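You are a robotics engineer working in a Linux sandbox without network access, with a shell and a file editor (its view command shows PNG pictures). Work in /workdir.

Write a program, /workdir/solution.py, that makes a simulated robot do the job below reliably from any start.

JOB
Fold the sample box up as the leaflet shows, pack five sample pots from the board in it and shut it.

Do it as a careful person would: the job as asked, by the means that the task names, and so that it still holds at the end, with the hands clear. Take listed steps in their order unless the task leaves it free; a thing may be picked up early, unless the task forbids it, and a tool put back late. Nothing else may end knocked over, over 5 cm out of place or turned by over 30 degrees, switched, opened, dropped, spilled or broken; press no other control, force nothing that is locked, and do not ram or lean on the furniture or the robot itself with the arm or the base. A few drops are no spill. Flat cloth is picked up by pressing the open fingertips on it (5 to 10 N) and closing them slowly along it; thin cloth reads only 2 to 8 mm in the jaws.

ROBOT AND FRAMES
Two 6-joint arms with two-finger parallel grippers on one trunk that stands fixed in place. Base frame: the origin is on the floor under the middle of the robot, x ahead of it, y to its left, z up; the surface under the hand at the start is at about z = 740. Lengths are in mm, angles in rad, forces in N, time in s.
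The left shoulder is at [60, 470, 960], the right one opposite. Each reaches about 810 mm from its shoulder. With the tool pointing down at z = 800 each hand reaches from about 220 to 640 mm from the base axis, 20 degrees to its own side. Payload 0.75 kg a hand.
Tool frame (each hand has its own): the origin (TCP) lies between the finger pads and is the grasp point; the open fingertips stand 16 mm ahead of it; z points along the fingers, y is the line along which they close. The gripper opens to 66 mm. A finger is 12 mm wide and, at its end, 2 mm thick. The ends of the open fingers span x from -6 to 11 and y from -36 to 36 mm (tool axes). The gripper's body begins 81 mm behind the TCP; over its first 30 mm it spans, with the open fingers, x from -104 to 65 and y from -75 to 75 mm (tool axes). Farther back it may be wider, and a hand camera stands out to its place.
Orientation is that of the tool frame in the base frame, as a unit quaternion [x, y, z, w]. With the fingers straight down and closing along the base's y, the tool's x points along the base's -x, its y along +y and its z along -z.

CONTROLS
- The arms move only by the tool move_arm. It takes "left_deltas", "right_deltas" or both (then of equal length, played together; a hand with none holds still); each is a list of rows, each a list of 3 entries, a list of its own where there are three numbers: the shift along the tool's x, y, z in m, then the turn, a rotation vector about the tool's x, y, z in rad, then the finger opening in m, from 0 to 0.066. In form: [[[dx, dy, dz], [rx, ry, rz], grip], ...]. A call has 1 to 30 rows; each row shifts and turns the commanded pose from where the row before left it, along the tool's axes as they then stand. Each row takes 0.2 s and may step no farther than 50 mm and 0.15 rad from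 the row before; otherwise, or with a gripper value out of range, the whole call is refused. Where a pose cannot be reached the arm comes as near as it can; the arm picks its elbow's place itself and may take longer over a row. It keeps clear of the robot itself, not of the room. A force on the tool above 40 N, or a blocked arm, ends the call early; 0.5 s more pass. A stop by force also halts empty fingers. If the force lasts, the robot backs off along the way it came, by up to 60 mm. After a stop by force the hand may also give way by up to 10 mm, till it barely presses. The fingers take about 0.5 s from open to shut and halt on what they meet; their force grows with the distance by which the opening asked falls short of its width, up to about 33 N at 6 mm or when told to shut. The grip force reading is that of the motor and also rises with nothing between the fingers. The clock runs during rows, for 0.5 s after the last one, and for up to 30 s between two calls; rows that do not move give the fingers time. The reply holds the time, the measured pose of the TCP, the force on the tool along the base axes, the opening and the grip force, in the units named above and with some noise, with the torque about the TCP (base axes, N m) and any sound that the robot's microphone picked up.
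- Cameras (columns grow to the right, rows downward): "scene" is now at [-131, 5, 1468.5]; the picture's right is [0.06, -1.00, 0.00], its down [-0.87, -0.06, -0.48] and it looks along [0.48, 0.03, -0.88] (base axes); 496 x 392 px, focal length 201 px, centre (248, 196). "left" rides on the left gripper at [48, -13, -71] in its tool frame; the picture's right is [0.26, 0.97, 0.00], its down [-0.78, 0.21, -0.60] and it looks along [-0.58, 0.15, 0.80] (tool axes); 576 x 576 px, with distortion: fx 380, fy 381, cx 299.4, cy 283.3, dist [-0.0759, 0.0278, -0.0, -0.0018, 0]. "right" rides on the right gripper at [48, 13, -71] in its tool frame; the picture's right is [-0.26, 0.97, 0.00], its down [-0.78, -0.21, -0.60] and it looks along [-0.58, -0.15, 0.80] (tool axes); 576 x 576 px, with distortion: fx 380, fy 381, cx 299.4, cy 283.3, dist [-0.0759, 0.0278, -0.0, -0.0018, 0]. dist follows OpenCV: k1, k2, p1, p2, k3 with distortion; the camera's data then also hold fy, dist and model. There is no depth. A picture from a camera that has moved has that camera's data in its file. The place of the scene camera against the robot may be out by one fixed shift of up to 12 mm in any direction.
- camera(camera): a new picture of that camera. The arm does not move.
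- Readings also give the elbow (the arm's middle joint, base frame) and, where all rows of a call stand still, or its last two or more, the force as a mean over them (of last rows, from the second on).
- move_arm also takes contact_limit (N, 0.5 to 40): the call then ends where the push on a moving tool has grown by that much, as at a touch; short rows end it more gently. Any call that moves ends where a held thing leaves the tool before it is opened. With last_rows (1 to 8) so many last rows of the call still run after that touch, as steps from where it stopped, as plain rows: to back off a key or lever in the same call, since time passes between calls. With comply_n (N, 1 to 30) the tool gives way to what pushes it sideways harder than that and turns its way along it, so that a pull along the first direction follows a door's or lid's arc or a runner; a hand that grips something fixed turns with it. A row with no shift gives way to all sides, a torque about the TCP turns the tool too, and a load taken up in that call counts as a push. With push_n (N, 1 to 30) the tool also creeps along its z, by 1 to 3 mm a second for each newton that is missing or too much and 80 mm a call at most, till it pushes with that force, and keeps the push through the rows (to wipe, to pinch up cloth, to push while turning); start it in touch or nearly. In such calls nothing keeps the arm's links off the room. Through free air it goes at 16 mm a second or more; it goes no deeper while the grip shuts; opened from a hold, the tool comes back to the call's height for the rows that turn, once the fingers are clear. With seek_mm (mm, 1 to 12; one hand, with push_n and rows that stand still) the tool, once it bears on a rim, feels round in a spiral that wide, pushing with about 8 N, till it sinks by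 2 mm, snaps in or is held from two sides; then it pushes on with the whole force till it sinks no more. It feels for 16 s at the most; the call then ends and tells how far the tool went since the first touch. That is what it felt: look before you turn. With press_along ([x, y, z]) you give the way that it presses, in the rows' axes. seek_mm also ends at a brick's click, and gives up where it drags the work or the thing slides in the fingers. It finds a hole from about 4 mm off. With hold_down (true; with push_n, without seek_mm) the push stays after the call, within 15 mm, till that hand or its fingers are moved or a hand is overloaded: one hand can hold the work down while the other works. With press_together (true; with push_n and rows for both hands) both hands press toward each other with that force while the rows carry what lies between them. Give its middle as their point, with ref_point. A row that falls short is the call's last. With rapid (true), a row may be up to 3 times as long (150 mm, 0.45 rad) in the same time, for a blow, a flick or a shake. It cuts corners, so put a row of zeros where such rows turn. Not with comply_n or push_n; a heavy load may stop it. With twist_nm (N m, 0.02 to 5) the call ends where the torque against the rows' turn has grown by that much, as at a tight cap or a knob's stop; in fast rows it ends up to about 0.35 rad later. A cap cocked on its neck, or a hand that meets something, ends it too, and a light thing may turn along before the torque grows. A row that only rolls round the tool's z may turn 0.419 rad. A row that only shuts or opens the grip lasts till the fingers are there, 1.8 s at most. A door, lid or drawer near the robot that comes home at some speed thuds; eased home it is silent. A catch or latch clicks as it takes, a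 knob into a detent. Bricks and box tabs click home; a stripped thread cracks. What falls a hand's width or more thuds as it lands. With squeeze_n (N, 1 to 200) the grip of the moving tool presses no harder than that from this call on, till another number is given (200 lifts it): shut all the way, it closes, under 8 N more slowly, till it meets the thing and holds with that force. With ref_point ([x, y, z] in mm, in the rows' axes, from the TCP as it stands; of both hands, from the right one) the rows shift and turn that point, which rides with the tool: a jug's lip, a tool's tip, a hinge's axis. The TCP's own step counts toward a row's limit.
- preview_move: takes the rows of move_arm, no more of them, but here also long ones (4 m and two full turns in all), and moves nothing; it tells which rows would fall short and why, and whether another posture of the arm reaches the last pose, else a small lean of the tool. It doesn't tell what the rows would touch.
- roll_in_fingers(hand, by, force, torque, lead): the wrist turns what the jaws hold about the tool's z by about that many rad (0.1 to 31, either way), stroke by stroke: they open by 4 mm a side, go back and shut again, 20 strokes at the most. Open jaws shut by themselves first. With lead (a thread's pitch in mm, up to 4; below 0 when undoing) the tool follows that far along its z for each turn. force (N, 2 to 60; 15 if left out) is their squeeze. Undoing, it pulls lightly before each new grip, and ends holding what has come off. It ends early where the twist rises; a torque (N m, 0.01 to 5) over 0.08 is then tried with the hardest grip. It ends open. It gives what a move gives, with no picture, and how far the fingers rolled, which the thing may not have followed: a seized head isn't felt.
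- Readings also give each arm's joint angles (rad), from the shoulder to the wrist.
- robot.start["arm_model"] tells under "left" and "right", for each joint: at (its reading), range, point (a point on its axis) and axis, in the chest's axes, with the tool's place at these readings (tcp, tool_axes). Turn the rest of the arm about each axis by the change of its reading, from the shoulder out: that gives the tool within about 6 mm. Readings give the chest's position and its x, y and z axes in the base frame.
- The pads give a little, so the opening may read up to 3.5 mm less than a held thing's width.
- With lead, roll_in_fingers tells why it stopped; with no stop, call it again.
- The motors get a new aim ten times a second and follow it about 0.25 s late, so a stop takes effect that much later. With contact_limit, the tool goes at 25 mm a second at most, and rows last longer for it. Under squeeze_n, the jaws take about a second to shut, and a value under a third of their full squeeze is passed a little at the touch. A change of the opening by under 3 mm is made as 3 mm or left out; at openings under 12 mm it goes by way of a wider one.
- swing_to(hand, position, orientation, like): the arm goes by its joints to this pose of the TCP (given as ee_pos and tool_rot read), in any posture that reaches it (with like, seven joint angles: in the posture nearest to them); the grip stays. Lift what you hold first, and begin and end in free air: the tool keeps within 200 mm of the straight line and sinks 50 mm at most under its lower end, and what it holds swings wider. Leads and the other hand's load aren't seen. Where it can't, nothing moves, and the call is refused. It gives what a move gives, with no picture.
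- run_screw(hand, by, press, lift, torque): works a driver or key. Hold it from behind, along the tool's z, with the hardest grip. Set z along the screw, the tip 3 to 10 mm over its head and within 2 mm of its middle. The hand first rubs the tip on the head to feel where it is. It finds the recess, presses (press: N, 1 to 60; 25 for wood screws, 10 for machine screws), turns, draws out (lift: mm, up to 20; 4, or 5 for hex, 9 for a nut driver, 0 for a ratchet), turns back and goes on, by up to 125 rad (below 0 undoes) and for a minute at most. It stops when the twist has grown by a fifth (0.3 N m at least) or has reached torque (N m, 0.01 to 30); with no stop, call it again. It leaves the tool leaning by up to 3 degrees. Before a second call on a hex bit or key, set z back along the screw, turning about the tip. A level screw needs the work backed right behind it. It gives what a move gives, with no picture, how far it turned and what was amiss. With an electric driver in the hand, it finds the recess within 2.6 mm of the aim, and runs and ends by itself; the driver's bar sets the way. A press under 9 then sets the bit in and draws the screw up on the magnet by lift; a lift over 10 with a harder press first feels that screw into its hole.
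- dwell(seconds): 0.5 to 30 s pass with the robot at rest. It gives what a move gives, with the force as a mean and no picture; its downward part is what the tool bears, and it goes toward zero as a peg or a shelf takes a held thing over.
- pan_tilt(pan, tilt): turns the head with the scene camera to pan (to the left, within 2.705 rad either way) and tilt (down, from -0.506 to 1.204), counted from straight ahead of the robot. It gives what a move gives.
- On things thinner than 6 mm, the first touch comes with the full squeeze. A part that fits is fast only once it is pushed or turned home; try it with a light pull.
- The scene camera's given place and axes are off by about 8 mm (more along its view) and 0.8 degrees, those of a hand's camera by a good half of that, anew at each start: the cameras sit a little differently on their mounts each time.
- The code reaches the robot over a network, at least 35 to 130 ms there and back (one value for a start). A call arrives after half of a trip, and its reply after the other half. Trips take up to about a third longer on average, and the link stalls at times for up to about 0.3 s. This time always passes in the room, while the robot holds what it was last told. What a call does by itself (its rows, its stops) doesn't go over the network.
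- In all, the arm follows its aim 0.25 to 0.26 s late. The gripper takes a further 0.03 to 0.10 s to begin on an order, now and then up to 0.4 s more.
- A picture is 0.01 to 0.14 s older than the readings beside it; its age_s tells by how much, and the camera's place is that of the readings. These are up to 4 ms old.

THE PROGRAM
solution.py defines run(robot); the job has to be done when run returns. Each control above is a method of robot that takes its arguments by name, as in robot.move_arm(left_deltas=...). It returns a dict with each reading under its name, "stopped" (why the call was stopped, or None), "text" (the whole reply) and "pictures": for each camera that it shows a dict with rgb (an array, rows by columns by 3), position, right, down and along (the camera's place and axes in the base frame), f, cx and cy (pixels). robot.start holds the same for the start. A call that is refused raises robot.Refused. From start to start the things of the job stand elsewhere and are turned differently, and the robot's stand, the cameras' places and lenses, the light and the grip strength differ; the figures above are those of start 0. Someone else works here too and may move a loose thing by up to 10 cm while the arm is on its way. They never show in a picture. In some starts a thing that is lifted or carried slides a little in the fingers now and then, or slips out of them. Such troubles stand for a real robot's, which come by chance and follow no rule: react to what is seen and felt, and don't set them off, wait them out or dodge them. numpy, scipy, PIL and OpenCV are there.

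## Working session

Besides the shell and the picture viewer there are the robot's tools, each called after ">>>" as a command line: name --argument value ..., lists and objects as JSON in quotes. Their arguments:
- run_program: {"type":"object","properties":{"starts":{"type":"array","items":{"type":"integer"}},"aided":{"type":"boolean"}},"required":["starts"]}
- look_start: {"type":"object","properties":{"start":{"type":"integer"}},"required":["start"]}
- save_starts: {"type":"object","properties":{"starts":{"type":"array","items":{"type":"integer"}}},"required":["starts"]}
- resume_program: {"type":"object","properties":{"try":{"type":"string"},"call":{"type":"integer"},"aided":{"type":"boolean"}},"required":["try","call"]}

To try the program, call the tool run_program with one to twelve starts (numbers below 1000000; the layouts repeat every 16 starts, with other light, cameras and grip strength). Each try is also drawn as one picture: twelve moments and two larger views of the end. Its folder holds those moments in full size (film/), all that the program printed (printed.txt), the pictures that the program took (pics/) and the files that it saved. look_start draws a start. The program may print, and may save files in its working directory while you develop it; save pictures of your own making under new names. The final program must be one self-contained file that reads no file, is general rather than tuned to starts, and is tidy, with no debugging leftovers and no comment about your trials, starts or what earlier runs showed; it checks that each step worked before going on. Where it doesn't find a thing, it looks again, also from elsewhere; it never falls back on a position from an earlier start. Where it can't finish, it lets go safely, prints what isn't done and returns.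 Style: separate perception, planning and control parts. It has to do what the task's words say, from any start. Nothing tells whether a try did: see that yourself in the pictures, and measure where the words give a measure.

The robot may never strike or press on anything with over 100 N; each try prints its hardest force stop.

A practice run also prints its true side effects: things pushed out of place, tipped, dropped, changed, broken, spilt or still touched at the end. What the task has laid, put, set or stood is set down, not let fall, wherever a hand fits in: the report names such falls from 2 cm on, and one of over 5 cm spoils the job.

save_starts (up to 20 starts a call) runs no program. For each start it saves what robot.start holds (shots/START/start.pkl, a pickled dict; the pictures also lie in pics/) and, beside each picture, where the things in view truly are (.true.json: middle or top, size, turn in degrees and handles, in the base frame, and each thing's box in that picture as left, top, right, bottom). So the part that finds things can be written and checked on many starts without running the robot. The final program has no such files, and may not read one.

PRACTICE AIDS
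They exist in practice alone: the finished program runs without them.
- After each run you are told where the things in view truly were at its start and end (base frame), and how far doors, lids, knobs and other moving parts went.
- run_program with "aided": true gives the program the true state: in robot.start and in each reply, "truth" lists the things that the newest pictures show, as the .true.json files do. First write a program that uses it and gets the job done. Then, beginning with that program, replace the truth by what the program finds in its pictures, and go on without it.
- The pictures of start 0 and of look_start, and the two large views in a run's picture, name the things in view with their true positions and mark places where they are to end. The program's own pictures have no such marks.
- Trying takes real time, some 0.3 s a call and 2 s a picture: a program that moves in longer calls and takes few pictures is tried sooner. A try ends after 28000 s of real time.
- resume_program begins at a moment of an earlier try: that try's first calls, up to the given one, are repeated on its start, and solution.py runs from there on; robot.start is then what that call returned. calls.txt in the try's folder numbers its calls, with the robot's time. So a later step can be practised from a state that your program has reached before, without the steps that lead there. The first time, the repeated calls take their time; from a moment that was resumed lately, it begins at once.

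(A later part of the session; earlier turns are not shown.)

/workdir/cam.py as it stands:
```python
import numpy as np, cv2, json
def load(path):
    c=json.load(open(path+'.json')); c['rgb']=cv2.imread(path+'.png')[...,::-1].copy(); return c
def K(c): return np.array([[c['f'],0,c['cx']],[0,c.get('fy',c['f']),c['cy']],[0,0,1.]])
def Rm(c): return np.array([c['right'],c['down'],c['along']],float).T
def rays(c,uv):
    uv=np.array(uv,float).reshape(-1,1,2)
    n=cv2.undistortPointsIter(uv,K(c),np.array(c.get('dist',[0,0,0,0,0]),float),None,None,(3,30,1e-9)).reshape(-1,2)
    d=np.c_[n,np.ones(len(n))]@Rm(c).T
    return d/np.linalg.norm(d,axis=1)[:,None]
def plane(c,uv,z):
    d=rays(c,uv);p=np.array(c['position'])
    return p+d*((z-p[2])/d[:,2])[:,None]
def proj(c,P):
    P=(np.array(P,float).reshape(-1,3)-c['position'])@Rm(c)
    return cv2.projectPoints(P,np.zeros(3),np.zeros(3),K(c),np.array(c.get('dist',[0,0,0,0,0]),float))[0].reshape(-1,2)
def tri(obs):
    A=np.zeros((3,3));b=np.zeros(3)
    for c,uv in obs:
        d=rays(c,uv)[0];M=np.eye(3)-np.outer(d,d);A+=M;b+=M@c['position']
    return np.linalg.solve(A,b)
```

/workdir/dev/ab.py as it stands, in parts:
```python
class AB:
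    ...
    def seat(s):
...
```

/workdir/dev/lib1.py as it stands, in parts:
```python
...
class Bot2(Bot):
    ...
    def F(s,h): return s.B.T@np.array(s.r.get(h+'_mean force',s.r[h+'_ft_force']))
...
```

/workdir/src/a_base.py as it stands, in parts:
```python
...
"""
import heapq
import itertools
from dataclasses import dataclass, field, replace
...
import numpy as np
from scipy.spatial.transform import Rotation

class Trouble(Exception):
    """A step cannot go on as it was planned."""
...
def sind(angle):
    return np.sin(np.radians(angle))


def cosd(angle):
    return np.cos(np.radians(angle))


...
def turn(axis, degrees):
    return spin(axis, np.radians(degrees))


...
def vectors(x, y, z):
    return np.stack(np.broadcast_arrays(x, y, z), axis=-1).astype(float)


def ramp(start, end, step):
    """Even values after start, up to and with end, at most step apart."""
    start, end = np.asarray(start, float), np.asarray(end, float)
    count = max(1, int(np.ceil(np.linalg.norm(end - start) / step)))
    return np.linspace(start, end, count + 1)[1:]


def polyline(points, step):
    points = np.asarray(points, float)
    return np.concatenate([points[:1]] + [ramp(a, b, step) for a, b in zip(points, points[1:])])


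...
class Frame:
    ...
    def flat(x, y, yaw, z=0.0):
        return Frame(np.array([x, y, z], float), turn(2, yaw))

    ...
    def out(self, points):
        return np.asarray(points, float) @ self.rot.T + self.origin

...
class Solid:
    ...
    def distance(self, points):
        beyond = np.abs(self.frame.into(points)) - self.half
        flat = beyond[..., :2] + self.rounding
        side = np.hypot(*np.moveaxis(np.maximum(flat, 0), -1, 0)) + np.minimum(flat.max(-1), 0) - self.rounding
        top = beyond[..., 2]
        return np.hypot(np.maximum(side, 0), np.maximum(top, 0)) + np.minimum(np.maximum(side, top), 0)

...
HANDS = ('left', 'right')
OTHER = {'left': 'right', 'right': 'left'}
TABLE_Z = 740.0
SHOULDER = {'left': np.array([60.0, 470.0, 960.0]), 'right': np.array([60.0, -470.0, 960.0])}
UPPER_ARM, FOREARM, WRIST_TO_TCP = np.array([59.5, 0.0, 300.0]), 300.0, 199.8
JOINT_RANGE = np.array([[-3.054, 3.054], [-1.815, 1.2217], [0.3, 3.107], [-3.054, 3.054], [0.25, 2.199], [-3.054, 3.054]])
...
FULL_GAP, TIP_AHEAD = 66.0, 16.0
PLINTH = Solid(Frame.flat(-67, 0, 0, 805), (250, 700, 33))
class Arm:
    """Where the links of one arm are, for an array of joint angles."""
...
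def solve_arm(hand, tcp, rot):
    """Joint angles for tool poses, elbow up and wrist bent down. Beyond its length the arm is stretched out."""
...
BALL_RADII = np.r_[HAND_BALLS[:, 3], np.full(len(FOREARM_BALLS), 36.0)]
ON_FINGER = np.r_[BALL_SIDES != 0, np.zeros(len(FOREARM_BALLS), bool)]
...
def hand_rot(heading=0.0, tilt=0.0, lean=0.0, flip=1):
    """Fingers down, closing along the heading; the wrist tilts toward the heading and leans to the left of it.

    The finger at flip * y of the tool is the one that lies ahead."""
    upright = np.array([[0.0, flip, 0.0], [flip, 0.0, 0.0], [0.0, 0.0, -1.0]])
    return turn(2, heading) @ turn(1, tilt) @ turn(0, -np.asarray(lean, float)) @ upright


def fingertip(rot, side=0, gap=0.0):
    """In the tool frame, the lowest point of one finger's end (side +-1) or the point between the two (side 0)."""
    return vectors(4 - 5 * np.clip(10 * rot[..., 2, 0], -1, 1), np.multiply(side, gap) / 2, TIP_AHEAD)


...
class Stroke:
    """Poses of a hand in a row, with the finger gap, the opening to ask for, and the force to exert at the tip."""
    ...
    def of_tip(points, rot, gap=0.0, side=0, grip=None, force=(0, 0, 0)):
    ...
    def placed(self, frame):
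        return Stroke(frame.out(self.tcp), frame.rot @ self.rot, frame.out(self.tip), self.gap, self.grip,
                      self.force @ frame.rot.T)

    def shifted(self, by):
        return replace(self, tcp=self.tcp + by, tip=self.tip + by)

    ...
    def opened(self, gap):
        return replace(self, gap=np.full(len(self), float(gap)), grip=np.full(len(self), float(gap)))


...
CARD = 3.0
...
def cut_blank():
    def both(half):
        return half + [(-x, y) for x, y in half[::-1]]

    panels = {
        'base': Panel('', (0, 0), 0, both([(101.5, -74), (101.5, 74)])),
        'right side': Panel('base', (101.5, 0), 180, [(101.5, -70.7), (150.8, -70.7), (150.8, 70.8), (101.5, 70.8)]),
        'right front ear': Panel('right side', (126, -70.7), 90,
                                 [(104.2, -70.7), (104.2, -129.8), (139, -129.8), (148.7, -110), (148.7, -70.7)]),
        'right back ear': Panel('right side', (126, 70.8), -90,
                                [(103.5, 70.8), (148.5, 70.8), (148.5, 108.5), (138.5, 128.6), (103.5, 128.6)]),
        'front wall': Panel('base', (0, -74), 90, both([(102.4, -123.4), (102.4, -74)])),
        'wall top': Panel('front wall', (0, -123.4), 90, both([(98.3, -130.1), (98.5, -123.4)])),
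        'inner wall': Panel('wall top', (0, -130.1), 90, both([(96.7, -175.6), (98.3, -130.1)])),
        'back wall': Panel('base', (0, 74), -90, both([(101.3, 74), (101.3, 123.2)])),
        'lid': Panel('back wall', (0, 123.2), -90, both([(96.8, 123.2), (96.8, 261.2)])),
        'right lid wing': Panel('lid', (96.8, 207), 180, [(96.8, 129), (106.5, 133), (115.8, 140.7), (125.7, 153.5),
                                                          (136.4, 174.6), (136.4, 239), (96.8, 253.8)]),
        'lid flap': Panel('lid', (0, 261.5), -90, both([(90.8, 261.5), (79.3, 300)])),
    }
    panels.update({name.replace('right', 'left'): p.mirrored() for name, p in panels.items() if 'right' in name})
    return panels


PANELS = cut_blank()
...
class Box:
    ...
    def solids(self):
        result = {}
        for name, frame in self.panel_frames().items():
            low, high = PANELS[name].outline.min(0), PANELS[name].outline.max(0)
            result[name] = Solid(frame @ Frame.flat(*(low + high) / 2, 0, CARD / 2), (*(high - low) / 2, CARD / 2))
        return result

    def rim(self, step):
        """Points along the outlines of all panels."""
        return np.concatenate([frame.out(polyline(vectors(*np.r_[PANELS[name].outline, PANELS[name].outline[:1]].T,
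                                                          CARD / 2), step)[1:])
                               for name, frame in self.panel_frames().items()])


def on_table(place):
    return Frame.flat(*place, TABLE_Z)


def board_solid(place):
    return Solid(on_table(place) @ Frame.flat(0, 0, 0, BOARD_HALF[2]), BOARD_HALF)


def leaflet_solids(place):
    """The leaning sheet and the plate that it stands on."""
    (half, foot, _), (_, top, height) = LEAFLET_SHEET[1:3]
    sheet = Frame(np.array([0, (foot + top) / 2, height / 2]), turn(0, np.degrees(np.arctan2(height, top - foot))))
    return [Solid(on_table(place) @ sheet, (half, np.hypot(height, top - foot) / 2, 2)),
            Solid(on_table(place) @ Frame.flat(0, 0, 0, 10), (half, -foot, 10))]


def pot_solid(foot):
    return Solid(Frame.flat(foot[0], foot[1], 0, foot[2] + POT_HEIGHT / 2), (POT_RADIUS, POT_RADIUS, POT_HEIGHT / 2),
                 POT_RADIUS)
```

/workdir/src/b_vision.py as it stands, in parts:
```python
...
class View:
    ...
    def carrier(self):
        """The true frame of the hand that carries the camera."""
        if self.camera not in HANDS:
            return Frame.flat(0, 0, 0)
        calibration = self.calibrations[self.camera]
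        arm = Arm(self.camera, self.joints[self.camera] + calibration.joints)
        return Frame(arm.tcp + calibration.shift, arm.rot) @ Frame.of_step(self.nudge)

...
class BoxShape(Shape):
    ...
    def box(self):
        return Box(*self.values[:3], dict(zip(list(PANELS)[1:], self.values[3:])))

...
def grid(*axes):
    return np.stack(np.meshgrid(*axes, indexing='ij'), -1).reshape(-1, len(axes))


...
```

```bash
cd /workdir && cat shape.py && cat > src/c_plan.py <<'E'


# ======================================================================================================================
# Planning: room for the arms
# ======================================================================================================================

WRIST_REACH, BODY_MARGIN, HAND_MARGIN, FINGER_MARGIN, AMPLE = 597.0, 8.0, 14.0, 2.0, 20.0


@dataclass
class World:
    """All that is known of the table: places of box, board and leaflet, feet of loose pots, spots of packed ones."""
    box: Box
    board: np.ndarray
    leaflet: np.ndarray
    pots: list
    packed: list = field(default_factory=list)

    def fixtures(self):
        leaflet = [] if self.leaflet is None else leaflet_solids(self.leaflet)
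        return [PLINTH, board_solid(self.board), *leaflet, *map(pot_solid, self.pots)]

    def contents(self):
        return [pot_solid(self.box.frame.out([x, y, CARD])) for x, y in self.packed]

    def bent(self, angles):
        return replace(self, box=self.box.bent(angles))

    def at(self, place):
        return replace(self, box=self.box.at(place))


def joint_room(hand, joints):
    """For each posture, how far it is from the ends of the arm's range, in mm at the hand."""
    ends = np.minimum(joints - JOINT_RANGE[:, 0], JOINT_RANGE[:, 1] - joints).min(-1)
    upper = np.linalg.norm(UPPER_ARM)
    bend = joints[..., 2] - np.arctan2(UPPER_ARM[0], UPPER_ARM[2])
    stretch = np.sqrt(upper ** 2 + FOREARM ** 2 + 2 * upper * FOREARM * np.cos(bend))
    return np.minimum(200 * (ends - 0.09), WRIST_REACH - stretch)


def ball_room(balls, world, touching=()):
    """For each posture, the mm that hand and forearm have to spare. The fingers may touch the panels named."""
    clear = np.where(ON_FINGER, np.inf, balls[..., 2] - TABLE_Z - CARD)
    for solid in world.fixtures() + world.contents():
        clear = np.minimum(clear, solid.distance(balls))
    for name, solid in world.box.raised_solids().items():
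        clear = np.minimum(clear, np.where(ON_FINGER & (name in touching), np.inf, solid.distance(balls)))
    clear = clear - BALL_RADII
    return np.where(ON_FINGER, 3 * (clear - FINGER_MARGIN), clear - BODY_MARGIN).min(-1)


def room_between(balls, others):
    """For each posture of one arm, the mm to spare from all the postures of the other."""
    gaps = cdist(balls.reshape(-1, 3), others.reshape(-1, 3)) - np.tile(BALL_RADII, others[..., 0, 0].size)
    return (gaps.min(-1).reshape(balls.shape[:-1]) - BALL_RADII).min(-1) - HAND_MARGIN


def park_joints(hand):
    waist = 40.0 if hand == 'left' else 0.0
    return solve_arm(hand, SHOULDER[hand] + vectors(200 * cosd(waist), 200 * sind(waist), 80), hand_rot(waist + 90))


def plan_travel(hand, start, goal, gap, world, others):
    """Joint angles along a free way between two postures, lifting the arm as far as needed."""
    def spare(joints):
        balls = Arm(hand, joints).balls(gap)
        return np.minimum(ball_room(balls, world), room_between(balls, others))

    def lifted(joints, by):
        return joints - by * np.eye(6)[1]

    needed, park = min(6.0, spare(np.array([start, goal])).min() - 1), park_joints(hand)
    lifts = sorted(itertools.product((0, 0.12, 0.25, 0.4, 0.6), repeat=2), key=sum)
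    routes = [[lifted(start, a), lifted(goal, b)] for a, b in lifts]
    routes += [[lifted(start, a), np.r_[start[0], park[1:3], start[3:]], np.r_[goal[0], park[1:3], goal[3:]], lifted(goal, b)]
               for a, b in lifts]
    for route in routes:
        if spare(polyline([start, *route, goal], 0.06)).min() >= needed:
            return polyline([start, *route, goal], 0.17)[1:]
    raise Trouble(f'there is no free way for the {hand} arm')


def leaning(hand, points, lean, roll):
    """Fingers down, the wrist leaning toward the arm's shoulder."""
    x, y, _ = np.moveaxis(SHOULDER[hand] - points, -1, 0)
    return hand_rot(np.degrees(np.arctan2(y, x)), lean) @ turn(2, roll)


def plan_view(hand, seat, target, distance, world, others, near, taken=()):
    """A posture in which the hand's camera looks down at a point, from another side than in the views already taken."""
    lean, roll, factor = grid(np.arange(-30, 46, 7.5), np.arange(-180, 180, 15.0), [1.0, 1.2, 1.45]).T
    rots = leaning(hand, target, lean, roll)
    along = rots @ seat.rot[:, 2]
    joints = solve_arm(hand, target - along * (distance * factor)[:, None] - rots @ seat.origin, rots)
    merit = -60 * np.hypot(along[:, 0], along[:, 1]) ** 2 - 40 * factor - 4 * np.abs(joints - near).max(-1)
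    for view in taken:
        merit += 25 * np.minimum(np.linalg.norm(rots[:, :, 0] - view.carrier().rot[:, 0], axis=-1), 1.4)
    reachable = np.flatnonzero(joint_room(hand, joints) > 5)
    balls = Arm(hand, joints[reachable]).balls(FULL_GAP)
    free = reachable[(ball_room(balls, world) > 12) & (room_between(balls, others) > 10)
                     & (balls[..., 2].min(-1) > TABLE_Z + 70)]
    return joints[free[np.argmax(merit[free])]] if len(free) else None


# ======================================================================================================================
# Planning: the strokes of each step, in the frame of the box
# ======================================================================================================================

@dataclass
class Way:
    """One way to do a step: named strokes, the panels that the fingers touch, and the panel angles passed through."""
    strokes: dict
    touching: tuple = ()
    stages: tuple = ({},)
    held_on: tuple = ()
    cost: float = 0.0
    frame: Frame = field(default_factory=lambda: Frame.flat(0, 0, 0))

    def __post_init__(self):
        self.outline = sum((s[np.unique(np.linspace(0, len(s) - 1, 4).astype(int))] for s in self.strokes.values()),
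                           next(iter(self.strokes.values()))[0]).placed(self.frame)


@dataclass
class Plan:
    """A way, the hand that takes it, and the pose in which the other hand holds the box down."""
    way: Way
    hand: str
    merit: float
    hold: Stroke = None


def on_flap(radius, angle, inward=0.0):
    """In the frame of a crease, a point of its flap."""
    return vectors(-radius * cosd(angle) + inward * sind(angle), 0, CARD / 2 + radius * sind(angle) + inward * cosd(angle))


def prising(length, flip, lean):
    """One finger stands behind the crease, the other takes the flap by its edge, and the hand rocks to lift it."""
    def rot(tilt):
        return hand_rot(0, tilt, lean, flip)

    anchor, push = vectors(4, 0, CARD), -18 * Z
    outer = anchor - vectors(FULL_GAP - 1, 0, CARD)
    to_edge = on_flap(length, np.linspace(0, 50, 14), -CARD / 2) - anchor
    gaps, tilts = np.linalg.norm(to_edge, axis=1), np.degrees(np.arctan2(to_edge[:, 2], -to_edge[:, 0])) + 0.6
    closing = np.r_[ramp(FULL_GAP, gaps[0], 5), [gaps[0]] * 3]
    opening = np.minimum(np.linspace(gaps[-1] + 3, 80, 8), FULL_GAP)
    return {'descend': Stroke.of_tip(outer + vectors(0, 0, [75, 45, 22, 12]), rot(-5), FULL_GAP, -flip),
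            'seat': Stroke.of_tip(outer, rot(np.arange(-5, 1.1, 0.5)), FULL_GAP, -flip, force=-14 * Z),
            'pinch': Stroke.of_tip(anchor, rot(LEVEL_TILT), closing, flip, np.where(closing > gaps[0], closing, gaps[0] - 11), push),
            'rock': Stroke.of_tip(anchor, rot(tilts[1:]), gaps[1:], flip, gaps[1:] - 11, push),
            'ease': Stroke.of_tip(anchor, rot(np.linspace(tilts[-1], 4, 8)), opening, flip, force=push / 2)}


def forking(length, flip, lean):
    """From the end of the prising, the fingers go round the lifted flap and shut on it."""
    tilt, gap, lifted, radius = -30.0, 34.0, 19.0, length - 16
    upward, across = vectors(sind(tilt), 0, cosd(tilt)), vectors(cosd(tilt), 0, -sind(tilt))
    beside = on_flap(length, lifted, -CARD / 2) - 3 * across
    under = beside - upward * (beside[2] - 3) / upward[2]
    share = np.linspace(0, 1, 9)[1:]
    fork = Stroke.of_tip(np.linspace(vectors(4 - FULL_GAP, 0, 9), under, 9)[1:], hand_rot(0, 4 + (tilt - 4) * share, lean, flip),
                         FULL_GAP + (gap - FULL_GAP) * share ** 2, -flip)
    gaps = np.maximum(gap * (1 - 1.2 * share), 0)
    shut = Stroke.of_tip(np.linspace(under + across * gap / 2, on_flap(radius, 90 + tilt), 9)[1:],
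                         hand_rot(0, tilt, lean, flip), gaps)
    return {'fork': fork, 'shut': shut + shut[[-1, -1]]}, radius


def swinging(radius, start, end, flip, lean, gap=0.0):
    angles = ramp(start, end, 6)
    return Stroke.of_tip(on_flap(radius, angles), hand_rot(0, angles - 90, lean, flip), gap)


LEVEL_TILT = -np.degrees(np.arcsin(CARD / FULL_GAP))
SIDE_PEAK, LID_FLAP_PEAK, EAR_PEAK = 128.0, 172.0, 152.0


@functools.cache
def flap_ways(name):
    """Ways to fold a side wall, a wing or the tuck flap while its parent lies flat."""
    panel, ways = PANELS[name], []
    for along, flip, lean in itertools.product((0, -22, 22, -45, 45), (1, -1), (0, -12, 12, -24, 24)):
        if 'wing' in name and abs(along) > 30:
            continue
        fork, radius = forking(panel.length, flip, lean)
        strokes = {**prising(panel.length, flip, lean), **fork, 'fold': swinging(radius, 60, SIDE_PEAK, flip, lean)}
        if 'side' in name:
            back = swinging(radius, SIDE_PEAK, 84, flip, lean)
            back += back[[-1] * 3].opened(30)
            stages = ({name: 60}, {name: SIDE_PEAK})
        else:
            angles, share = np.linspace(SIDE_PEAK, LID_FLAP_PEAK, 12), np.linspace(0, 1, 12)
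            press = Stroke.of_tip(on_flap(radius + 2, angles, -CARD / 2),
                                  hand_rot(0, (SIDE_PEAK - 90) * (1 - share) ** 1.5, lean, flip), 20, -flip, force=-6 * Z)
            strokes['fold'] += press[[0, 0]] + press
            back = Stroke.of_tip(on_flap(radius + 2, ramp(LID_FLAP_PEAK, 85, 10), -CARD), hand_rot(0, 0, lean, flip), 34, -flip)
            stages = ({name: 60}, {name: SIDE_PEAK})
        strokes['leave'] = back + back.onward(60 * Z, 20)
        ways.append(Way(strokes, (name,), stages, (), abs(along) / 8 + abs(lean) / 3, panel.frame @ Frame.flat(0, along, 0)))
    return ways


@functools.cache
def ear_ways(name):
    """The open fingers come down outside ear and side wall, turn the ear in and squeeze the corner."""
    ear, side = PANELS[name], PANELS[PANELS[name].parent]
    outward, onward = -side.frame.rot[:, 0], ear.frame.rot[:, 0]
    corner = vectors(side.crease[0], ear.crease[1], 28)

    def squeezing(angles, clear, flip, lean_to):
        half, radius = np.asarray(angles, float)[:, None] / 2, 28.0
        off = CARD / 2 + 10.5 * cosd(half) + np.reshape(clear, (-1, 1))
        inward, across = sind(half) * onward - cosd(half) * outward, cosd(half) * onward + sind(half) * outward
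        gaps = np.minimum(2 * (radius * cosd(half) + off * sind(half))[:, 0], FULL_GAP)
        rots = lean_to @ hand_rot(np.degrees(np.arctan2(across[:, 1], across[:, 0])), 0, 0, flip)
        return Stroke.of_tip(corner + inward * (radius * sind(half) - off * cosd(half)), rots, gaps)

    ways = []
    for flip in (1, -1):
        lean_to = np.eye(3)
        start = squeezing([0], 20, flip, lean_to)
        back = squeezing(np.linspace(EAR_PEAK, 95, 6)[1:], np.linspace(0, 12, 5), flip, lean_to)
        strokes = {'descend': start[[0] * 3].shifted(vectors(0, 0, [55, 25, 0])),
                   'fold': squeezing([0, 0], [12, 5], flip, lean_to) + squeezing(ramp(0, EAR_PEAK, 7), 0, flip, lean_to),
                   'leave': back + back.onward(55 * Z, 20)}
        stages = tuple({name: angle, ear.parent: 85} for angle in (0, 50, 100, EAR_PEAK))
        ways.append(Way(strokes, (name, ear.parent), stages, ('base', 'back wall', 'lid', 'inner wall')))
    return ways


def grip_ways(box):
    """Ways to take the box by a wall that stands, or to drag the flat blank with a fingertip."""
    ways = []
    for name in ('left side', 'right side'):
        angle = box.angles[name]
        for along, flip, lean in itertools.product((0, -30, 30), (1, -1), (0, -20, 20)) if angle > 50 else ():
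            rot = hand_rot(0, angle - 90, lean, flip)
            descend = Stroke.of_tip(on_flap(30, angle) + vectors(0, 0, [60, 35, 15, 0]), rot, 34)
            strokes = {'descend': descend, 'grip': descend[[-1] * 4].opened(0), 'leave': descend[[3, 3, 3, 2, 1, 0]]}
            ways.append(Way(strokes, (name,), cost=abs(along) / 8 + abs(lean) / 3,
                            frame=PANELS[name].frame @ Frame.flat(0, along, 0)))
    for heading, y in itertools.product(range(0, 360, 45), (30, 60)) if not ways else ():
        descend = Stroke.of_tip(vectors(0, y, CARD + np.array([70, 40, 20, 10])), hand_rot(heading))
        ways.append(Way({'descend': descend, 'press': descend[-1].shifted(-10 * Z), 'leave': descend[::-1]}))
    return ways


HOLD_SPOTS = {'base': grid([-70, -35, 0, 35, 70], [-45, -10, 25]), 'back wall': grid([-80, 0, 80], [100]),
              'lid': grid([-80, 0, 80], [150, 210]), 'inner wall': grid([-80, 0, 80], [-158])}


def plan_hold(hand, world, way, others):
    """The best pose in which a hand can press the box on the table while the other hand takes its way."""
    spots = np.concatenate([HOLD_SPOTS[name] for name in way.held_on])
    spot, lean, roll = grid(np.arange(len(spots)), [0, 15, 30, 42], [0, 45, 90, 135, 180, -135, -90, -45]).T
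    points = world.box.frame.out(vectors(*spots[spot.astype(int)].T, CARD))
    poses = Stroke.of_tip(points, leaning(hand, points, lean, roll))
    joints = solve_arm(hand, poses.tcp, poses.rot)
    spare, cost = joint_room(hand, joints), lean / 8 + 4 * (spot >= len(HOLD_SPOTS['base'])) + np.abs(joints[:, 5])
    for stage in (*way.stages, None):
        left = np.flatnonzero(spare >= 0)
        if not len(left):
            return None, -np.inf
        balls = Arm(hand, joints[left]).balls(0.0)
        spare[left] = np.minimum(spare[left], room_between(balls, others) if stage is None else ball_room(balls, world.bent(stage)))
    best = np.argmax(np.where(spare >= 0, np.minimum(spare, AMPLE) - cost, -np.inf))
    return (poses[int(best)], spare[best]) if spare[best] >= 0 else (None, -np.inf)


def rim_room(world, stages):
    """The mm that the box has to spare from the other things while it passes through these stages."""
    rim = np.concatenate([world.box.bent(stage).rim(25) for stage in stages])
    rim = rim[rim[:, 2] > TABLE_Z + 2 * CARD]
    return min(solid.distance(rim).min() for solid in world.fixtures()) - BODY_MARGIN if len(rim) else np.inf


def choose(ways, world, enough=np.inf):
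    """The best plan that these ways offer where the box now is, or the first with enough room; None if there is none."""
    ranked, box_room = [], rim_room(world, ways[0].stages)
    for way, hand in itertools.product(ways, HANDS) if box_room >= 0 else ():
        path = way.outline.placed(world.box.frame)
        joints = solve_arm(hand, path.tcp, path.rot)
        spare = min(joint_room(hand, joints).min(), box_room, AMPLE)
        if spare >= 0 and np.abs(np.diff(joints, axis=0)).max() < np.pi:
            ranked.append((spare - way.cost, spare, way, hand, joints))
    best = None
    for merit, spare, way, hand, joints in sorted(ranked, key=lambda entry: -entry[0]):
        if best and (best.merit >= merit or best.merit + best.way.cost >= enough):
            break
        balls, hold = Arm(hand, joints).balls(way.outline.gap), None
        spare = min(spare, *(ball_room(balls, world.bent(stage), way.touching).min() for stage in way.stages))
        if way.held_on and spare >= 0:
            hold, hold_room = plan_hold(OTHER[hand], world, way, balls)
            spare = min(spare, hold_room)
        if spare >= 0 and (not best or spare - way.cost > best.merit):
            best = Plan(way, hand, spare - way.cost, hold)
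    return best
E
python3 - <<'E'
s=open('/workdir/src/a_base.py').read()
s=s.replace("import heapq\n","import functools\n").replace("from scipy.spatial.transform","from scipy.sparse import coo_matrix\nfrom scipy.sparse.csgraph import dijkstra\nfrom scipy.spatial.distance import cdist\nfrom scipy.spatial.transform")
s=s.replace('''    def rim(self, step):''','''    def raised_solids(self):
        return {name: solid for name, solid in self.solids().items() if solid.frame.origin[2] > TABLE_Z + 1.5 * CARD}

    def rim(self, step):''')
open('/workdir/src/a_base.py','w').write(s)
E
cat > tmp/p1.py <<'E'
import sys,time,pickle,glob,os;sys.path.insert(0,'.')
exec(open('src/a_base.py').read()+open('src/b_vision.py').read()+open('src/c_plan.py').read())
np.set_printoptions(precision=1,suppress=True,linewidth=220)
LAY={0:((409,206,-19),(406,-205,165),(708,427,-76)),1:((315,136,-98),(330,-199,145),(676,545,-96)),2:((295,114,-119),(416,-249,178),(566,495,-96)),3:((341,211,-88),(363,-107,33),(662,630,-77)),4:((350,170,-4),(315,-234,143),(640,505,-81)),5:((301,221,27),(315,-125,27),(699,527,-90)),6:((370,232,-65),(452,-57,191),(797,637,-88)),7:((404,277,-96),(434,-72,242),(731,660,-104)),8:((294,197,-63),(433,-136,-59),(639,567,-77)),9:((344,172,-68),(388,-141,200),(719,583,-94)),10:((326,103,-29),(395,-186,-57),(667,433,-78)),11:((327,128,-80),(329,-161,64),(562,531,-85)),12:((336,204,-102),(472,-112,147),(714,558,-84)),13:((304,292,-96),(328,-103,153),(552,618,-98)),14:((338,290,-123),(374,-125,-82),(632,615,-95)),15:((381,261,-51),(479,-145,147),(760,600,-85))}
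def world(s):
    b,bo,lf=LAY[s];F=on_table(bo)
    return World(Box(*b),np.array(bo,float),np.array(lf,float),[F.out([x,y,9]) for x,y in ((-40,-85),(-40,0),(-40,85),(40,43),(40,-43))])
if __name__=='__main__':
  t=time.time();flap_ways('left side');print(time.time()-t)
  for s in LAY:
    w=world(s);t=time.time();o=[]
    for n in ('left side','right side'):
        p=choose(flap_ways(n),w);o.append(p and (p.hand,round(p.merit),p.way.cost))
    print(s,o,round(time.time()-t,2))
E
python3 tmp/p1.py
```

```text
import sys;sys.path.insert(0,'dev')
exec(open('dev/lib0.py').read());exec(open('dev/lib1.py').read())
import cam as C
from mont import mont
L=pickle.load(open('runs/018_start11/log.pkl','rb'));ims=[]
for k,e in enumerate([e for e in L if e['kind']=='cam']):
    c=e['pic'];im=(255*(c['rgb'][...,::-1]/255.)**.55).astype(np.uint8).copy();c['position']=np.array(c['position'])+pose(e['r'],'right')[1]@[0,-4.8,-2]
    p,R=fk('left',joints(e['r'],'left')+OFF['left']);print(R.T@(c['position']-p),e['r']['left_finger_gap'])
    S=2.8;a,z=np.meshgrid(np.arange(-130,130,1/S),np.arange(-260,40,1/S))
    P=np.stack([a,0*a,z],-1) if k==0 else np.stack([0*a,a,z],-1)
    uv=C.proj(c,P.reshape(-1,3)@R.T+p).reshape(*a.shape,2).astype(np.float32)
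    o=cv2.remap(im,uv[...,0],uv[...,1],cv2.INTER_CUBIC)
    for v in range(-120,130,20):
        for w in range(-240,40,20): cv2.circle(o,(int((v+130)*S),int((w+260)*S)),2 if v and w else 3,(0,255,0) if v and w else (0,0,255),-1)
    ims.append(o)
mont(ims,2)
0.14633965492248535
0 [('left', -9, 10.75), None] 0.33
1 [('left', 6, 0.0), None] 0.04
2 [('left', 20, 0.0), None] 0.04
3 [('left', 16, 0.0), ('left', 9, 2.75)] 0.07
4 [None, None] 0.2
5 [None, ('left', 20, 0.0)] 0.04
6 [('left', 7, 4.0), None] 0.06
7 [('left', 20, 0.0), ('left', 17, 0.0)] 0.09
8 [None, None] 0.03
9 [None, None] 0.03
10 [None, ('right', -2, 10.75)] 0.05
11 [None, None] 0.03
12 [('left', 20, 0.0), None] 0.04
13 [None, None] 0.01
14 [('left', 17, 2.75), None] 0.05
15 [('left', 9, 4.0), None] 0.06
```

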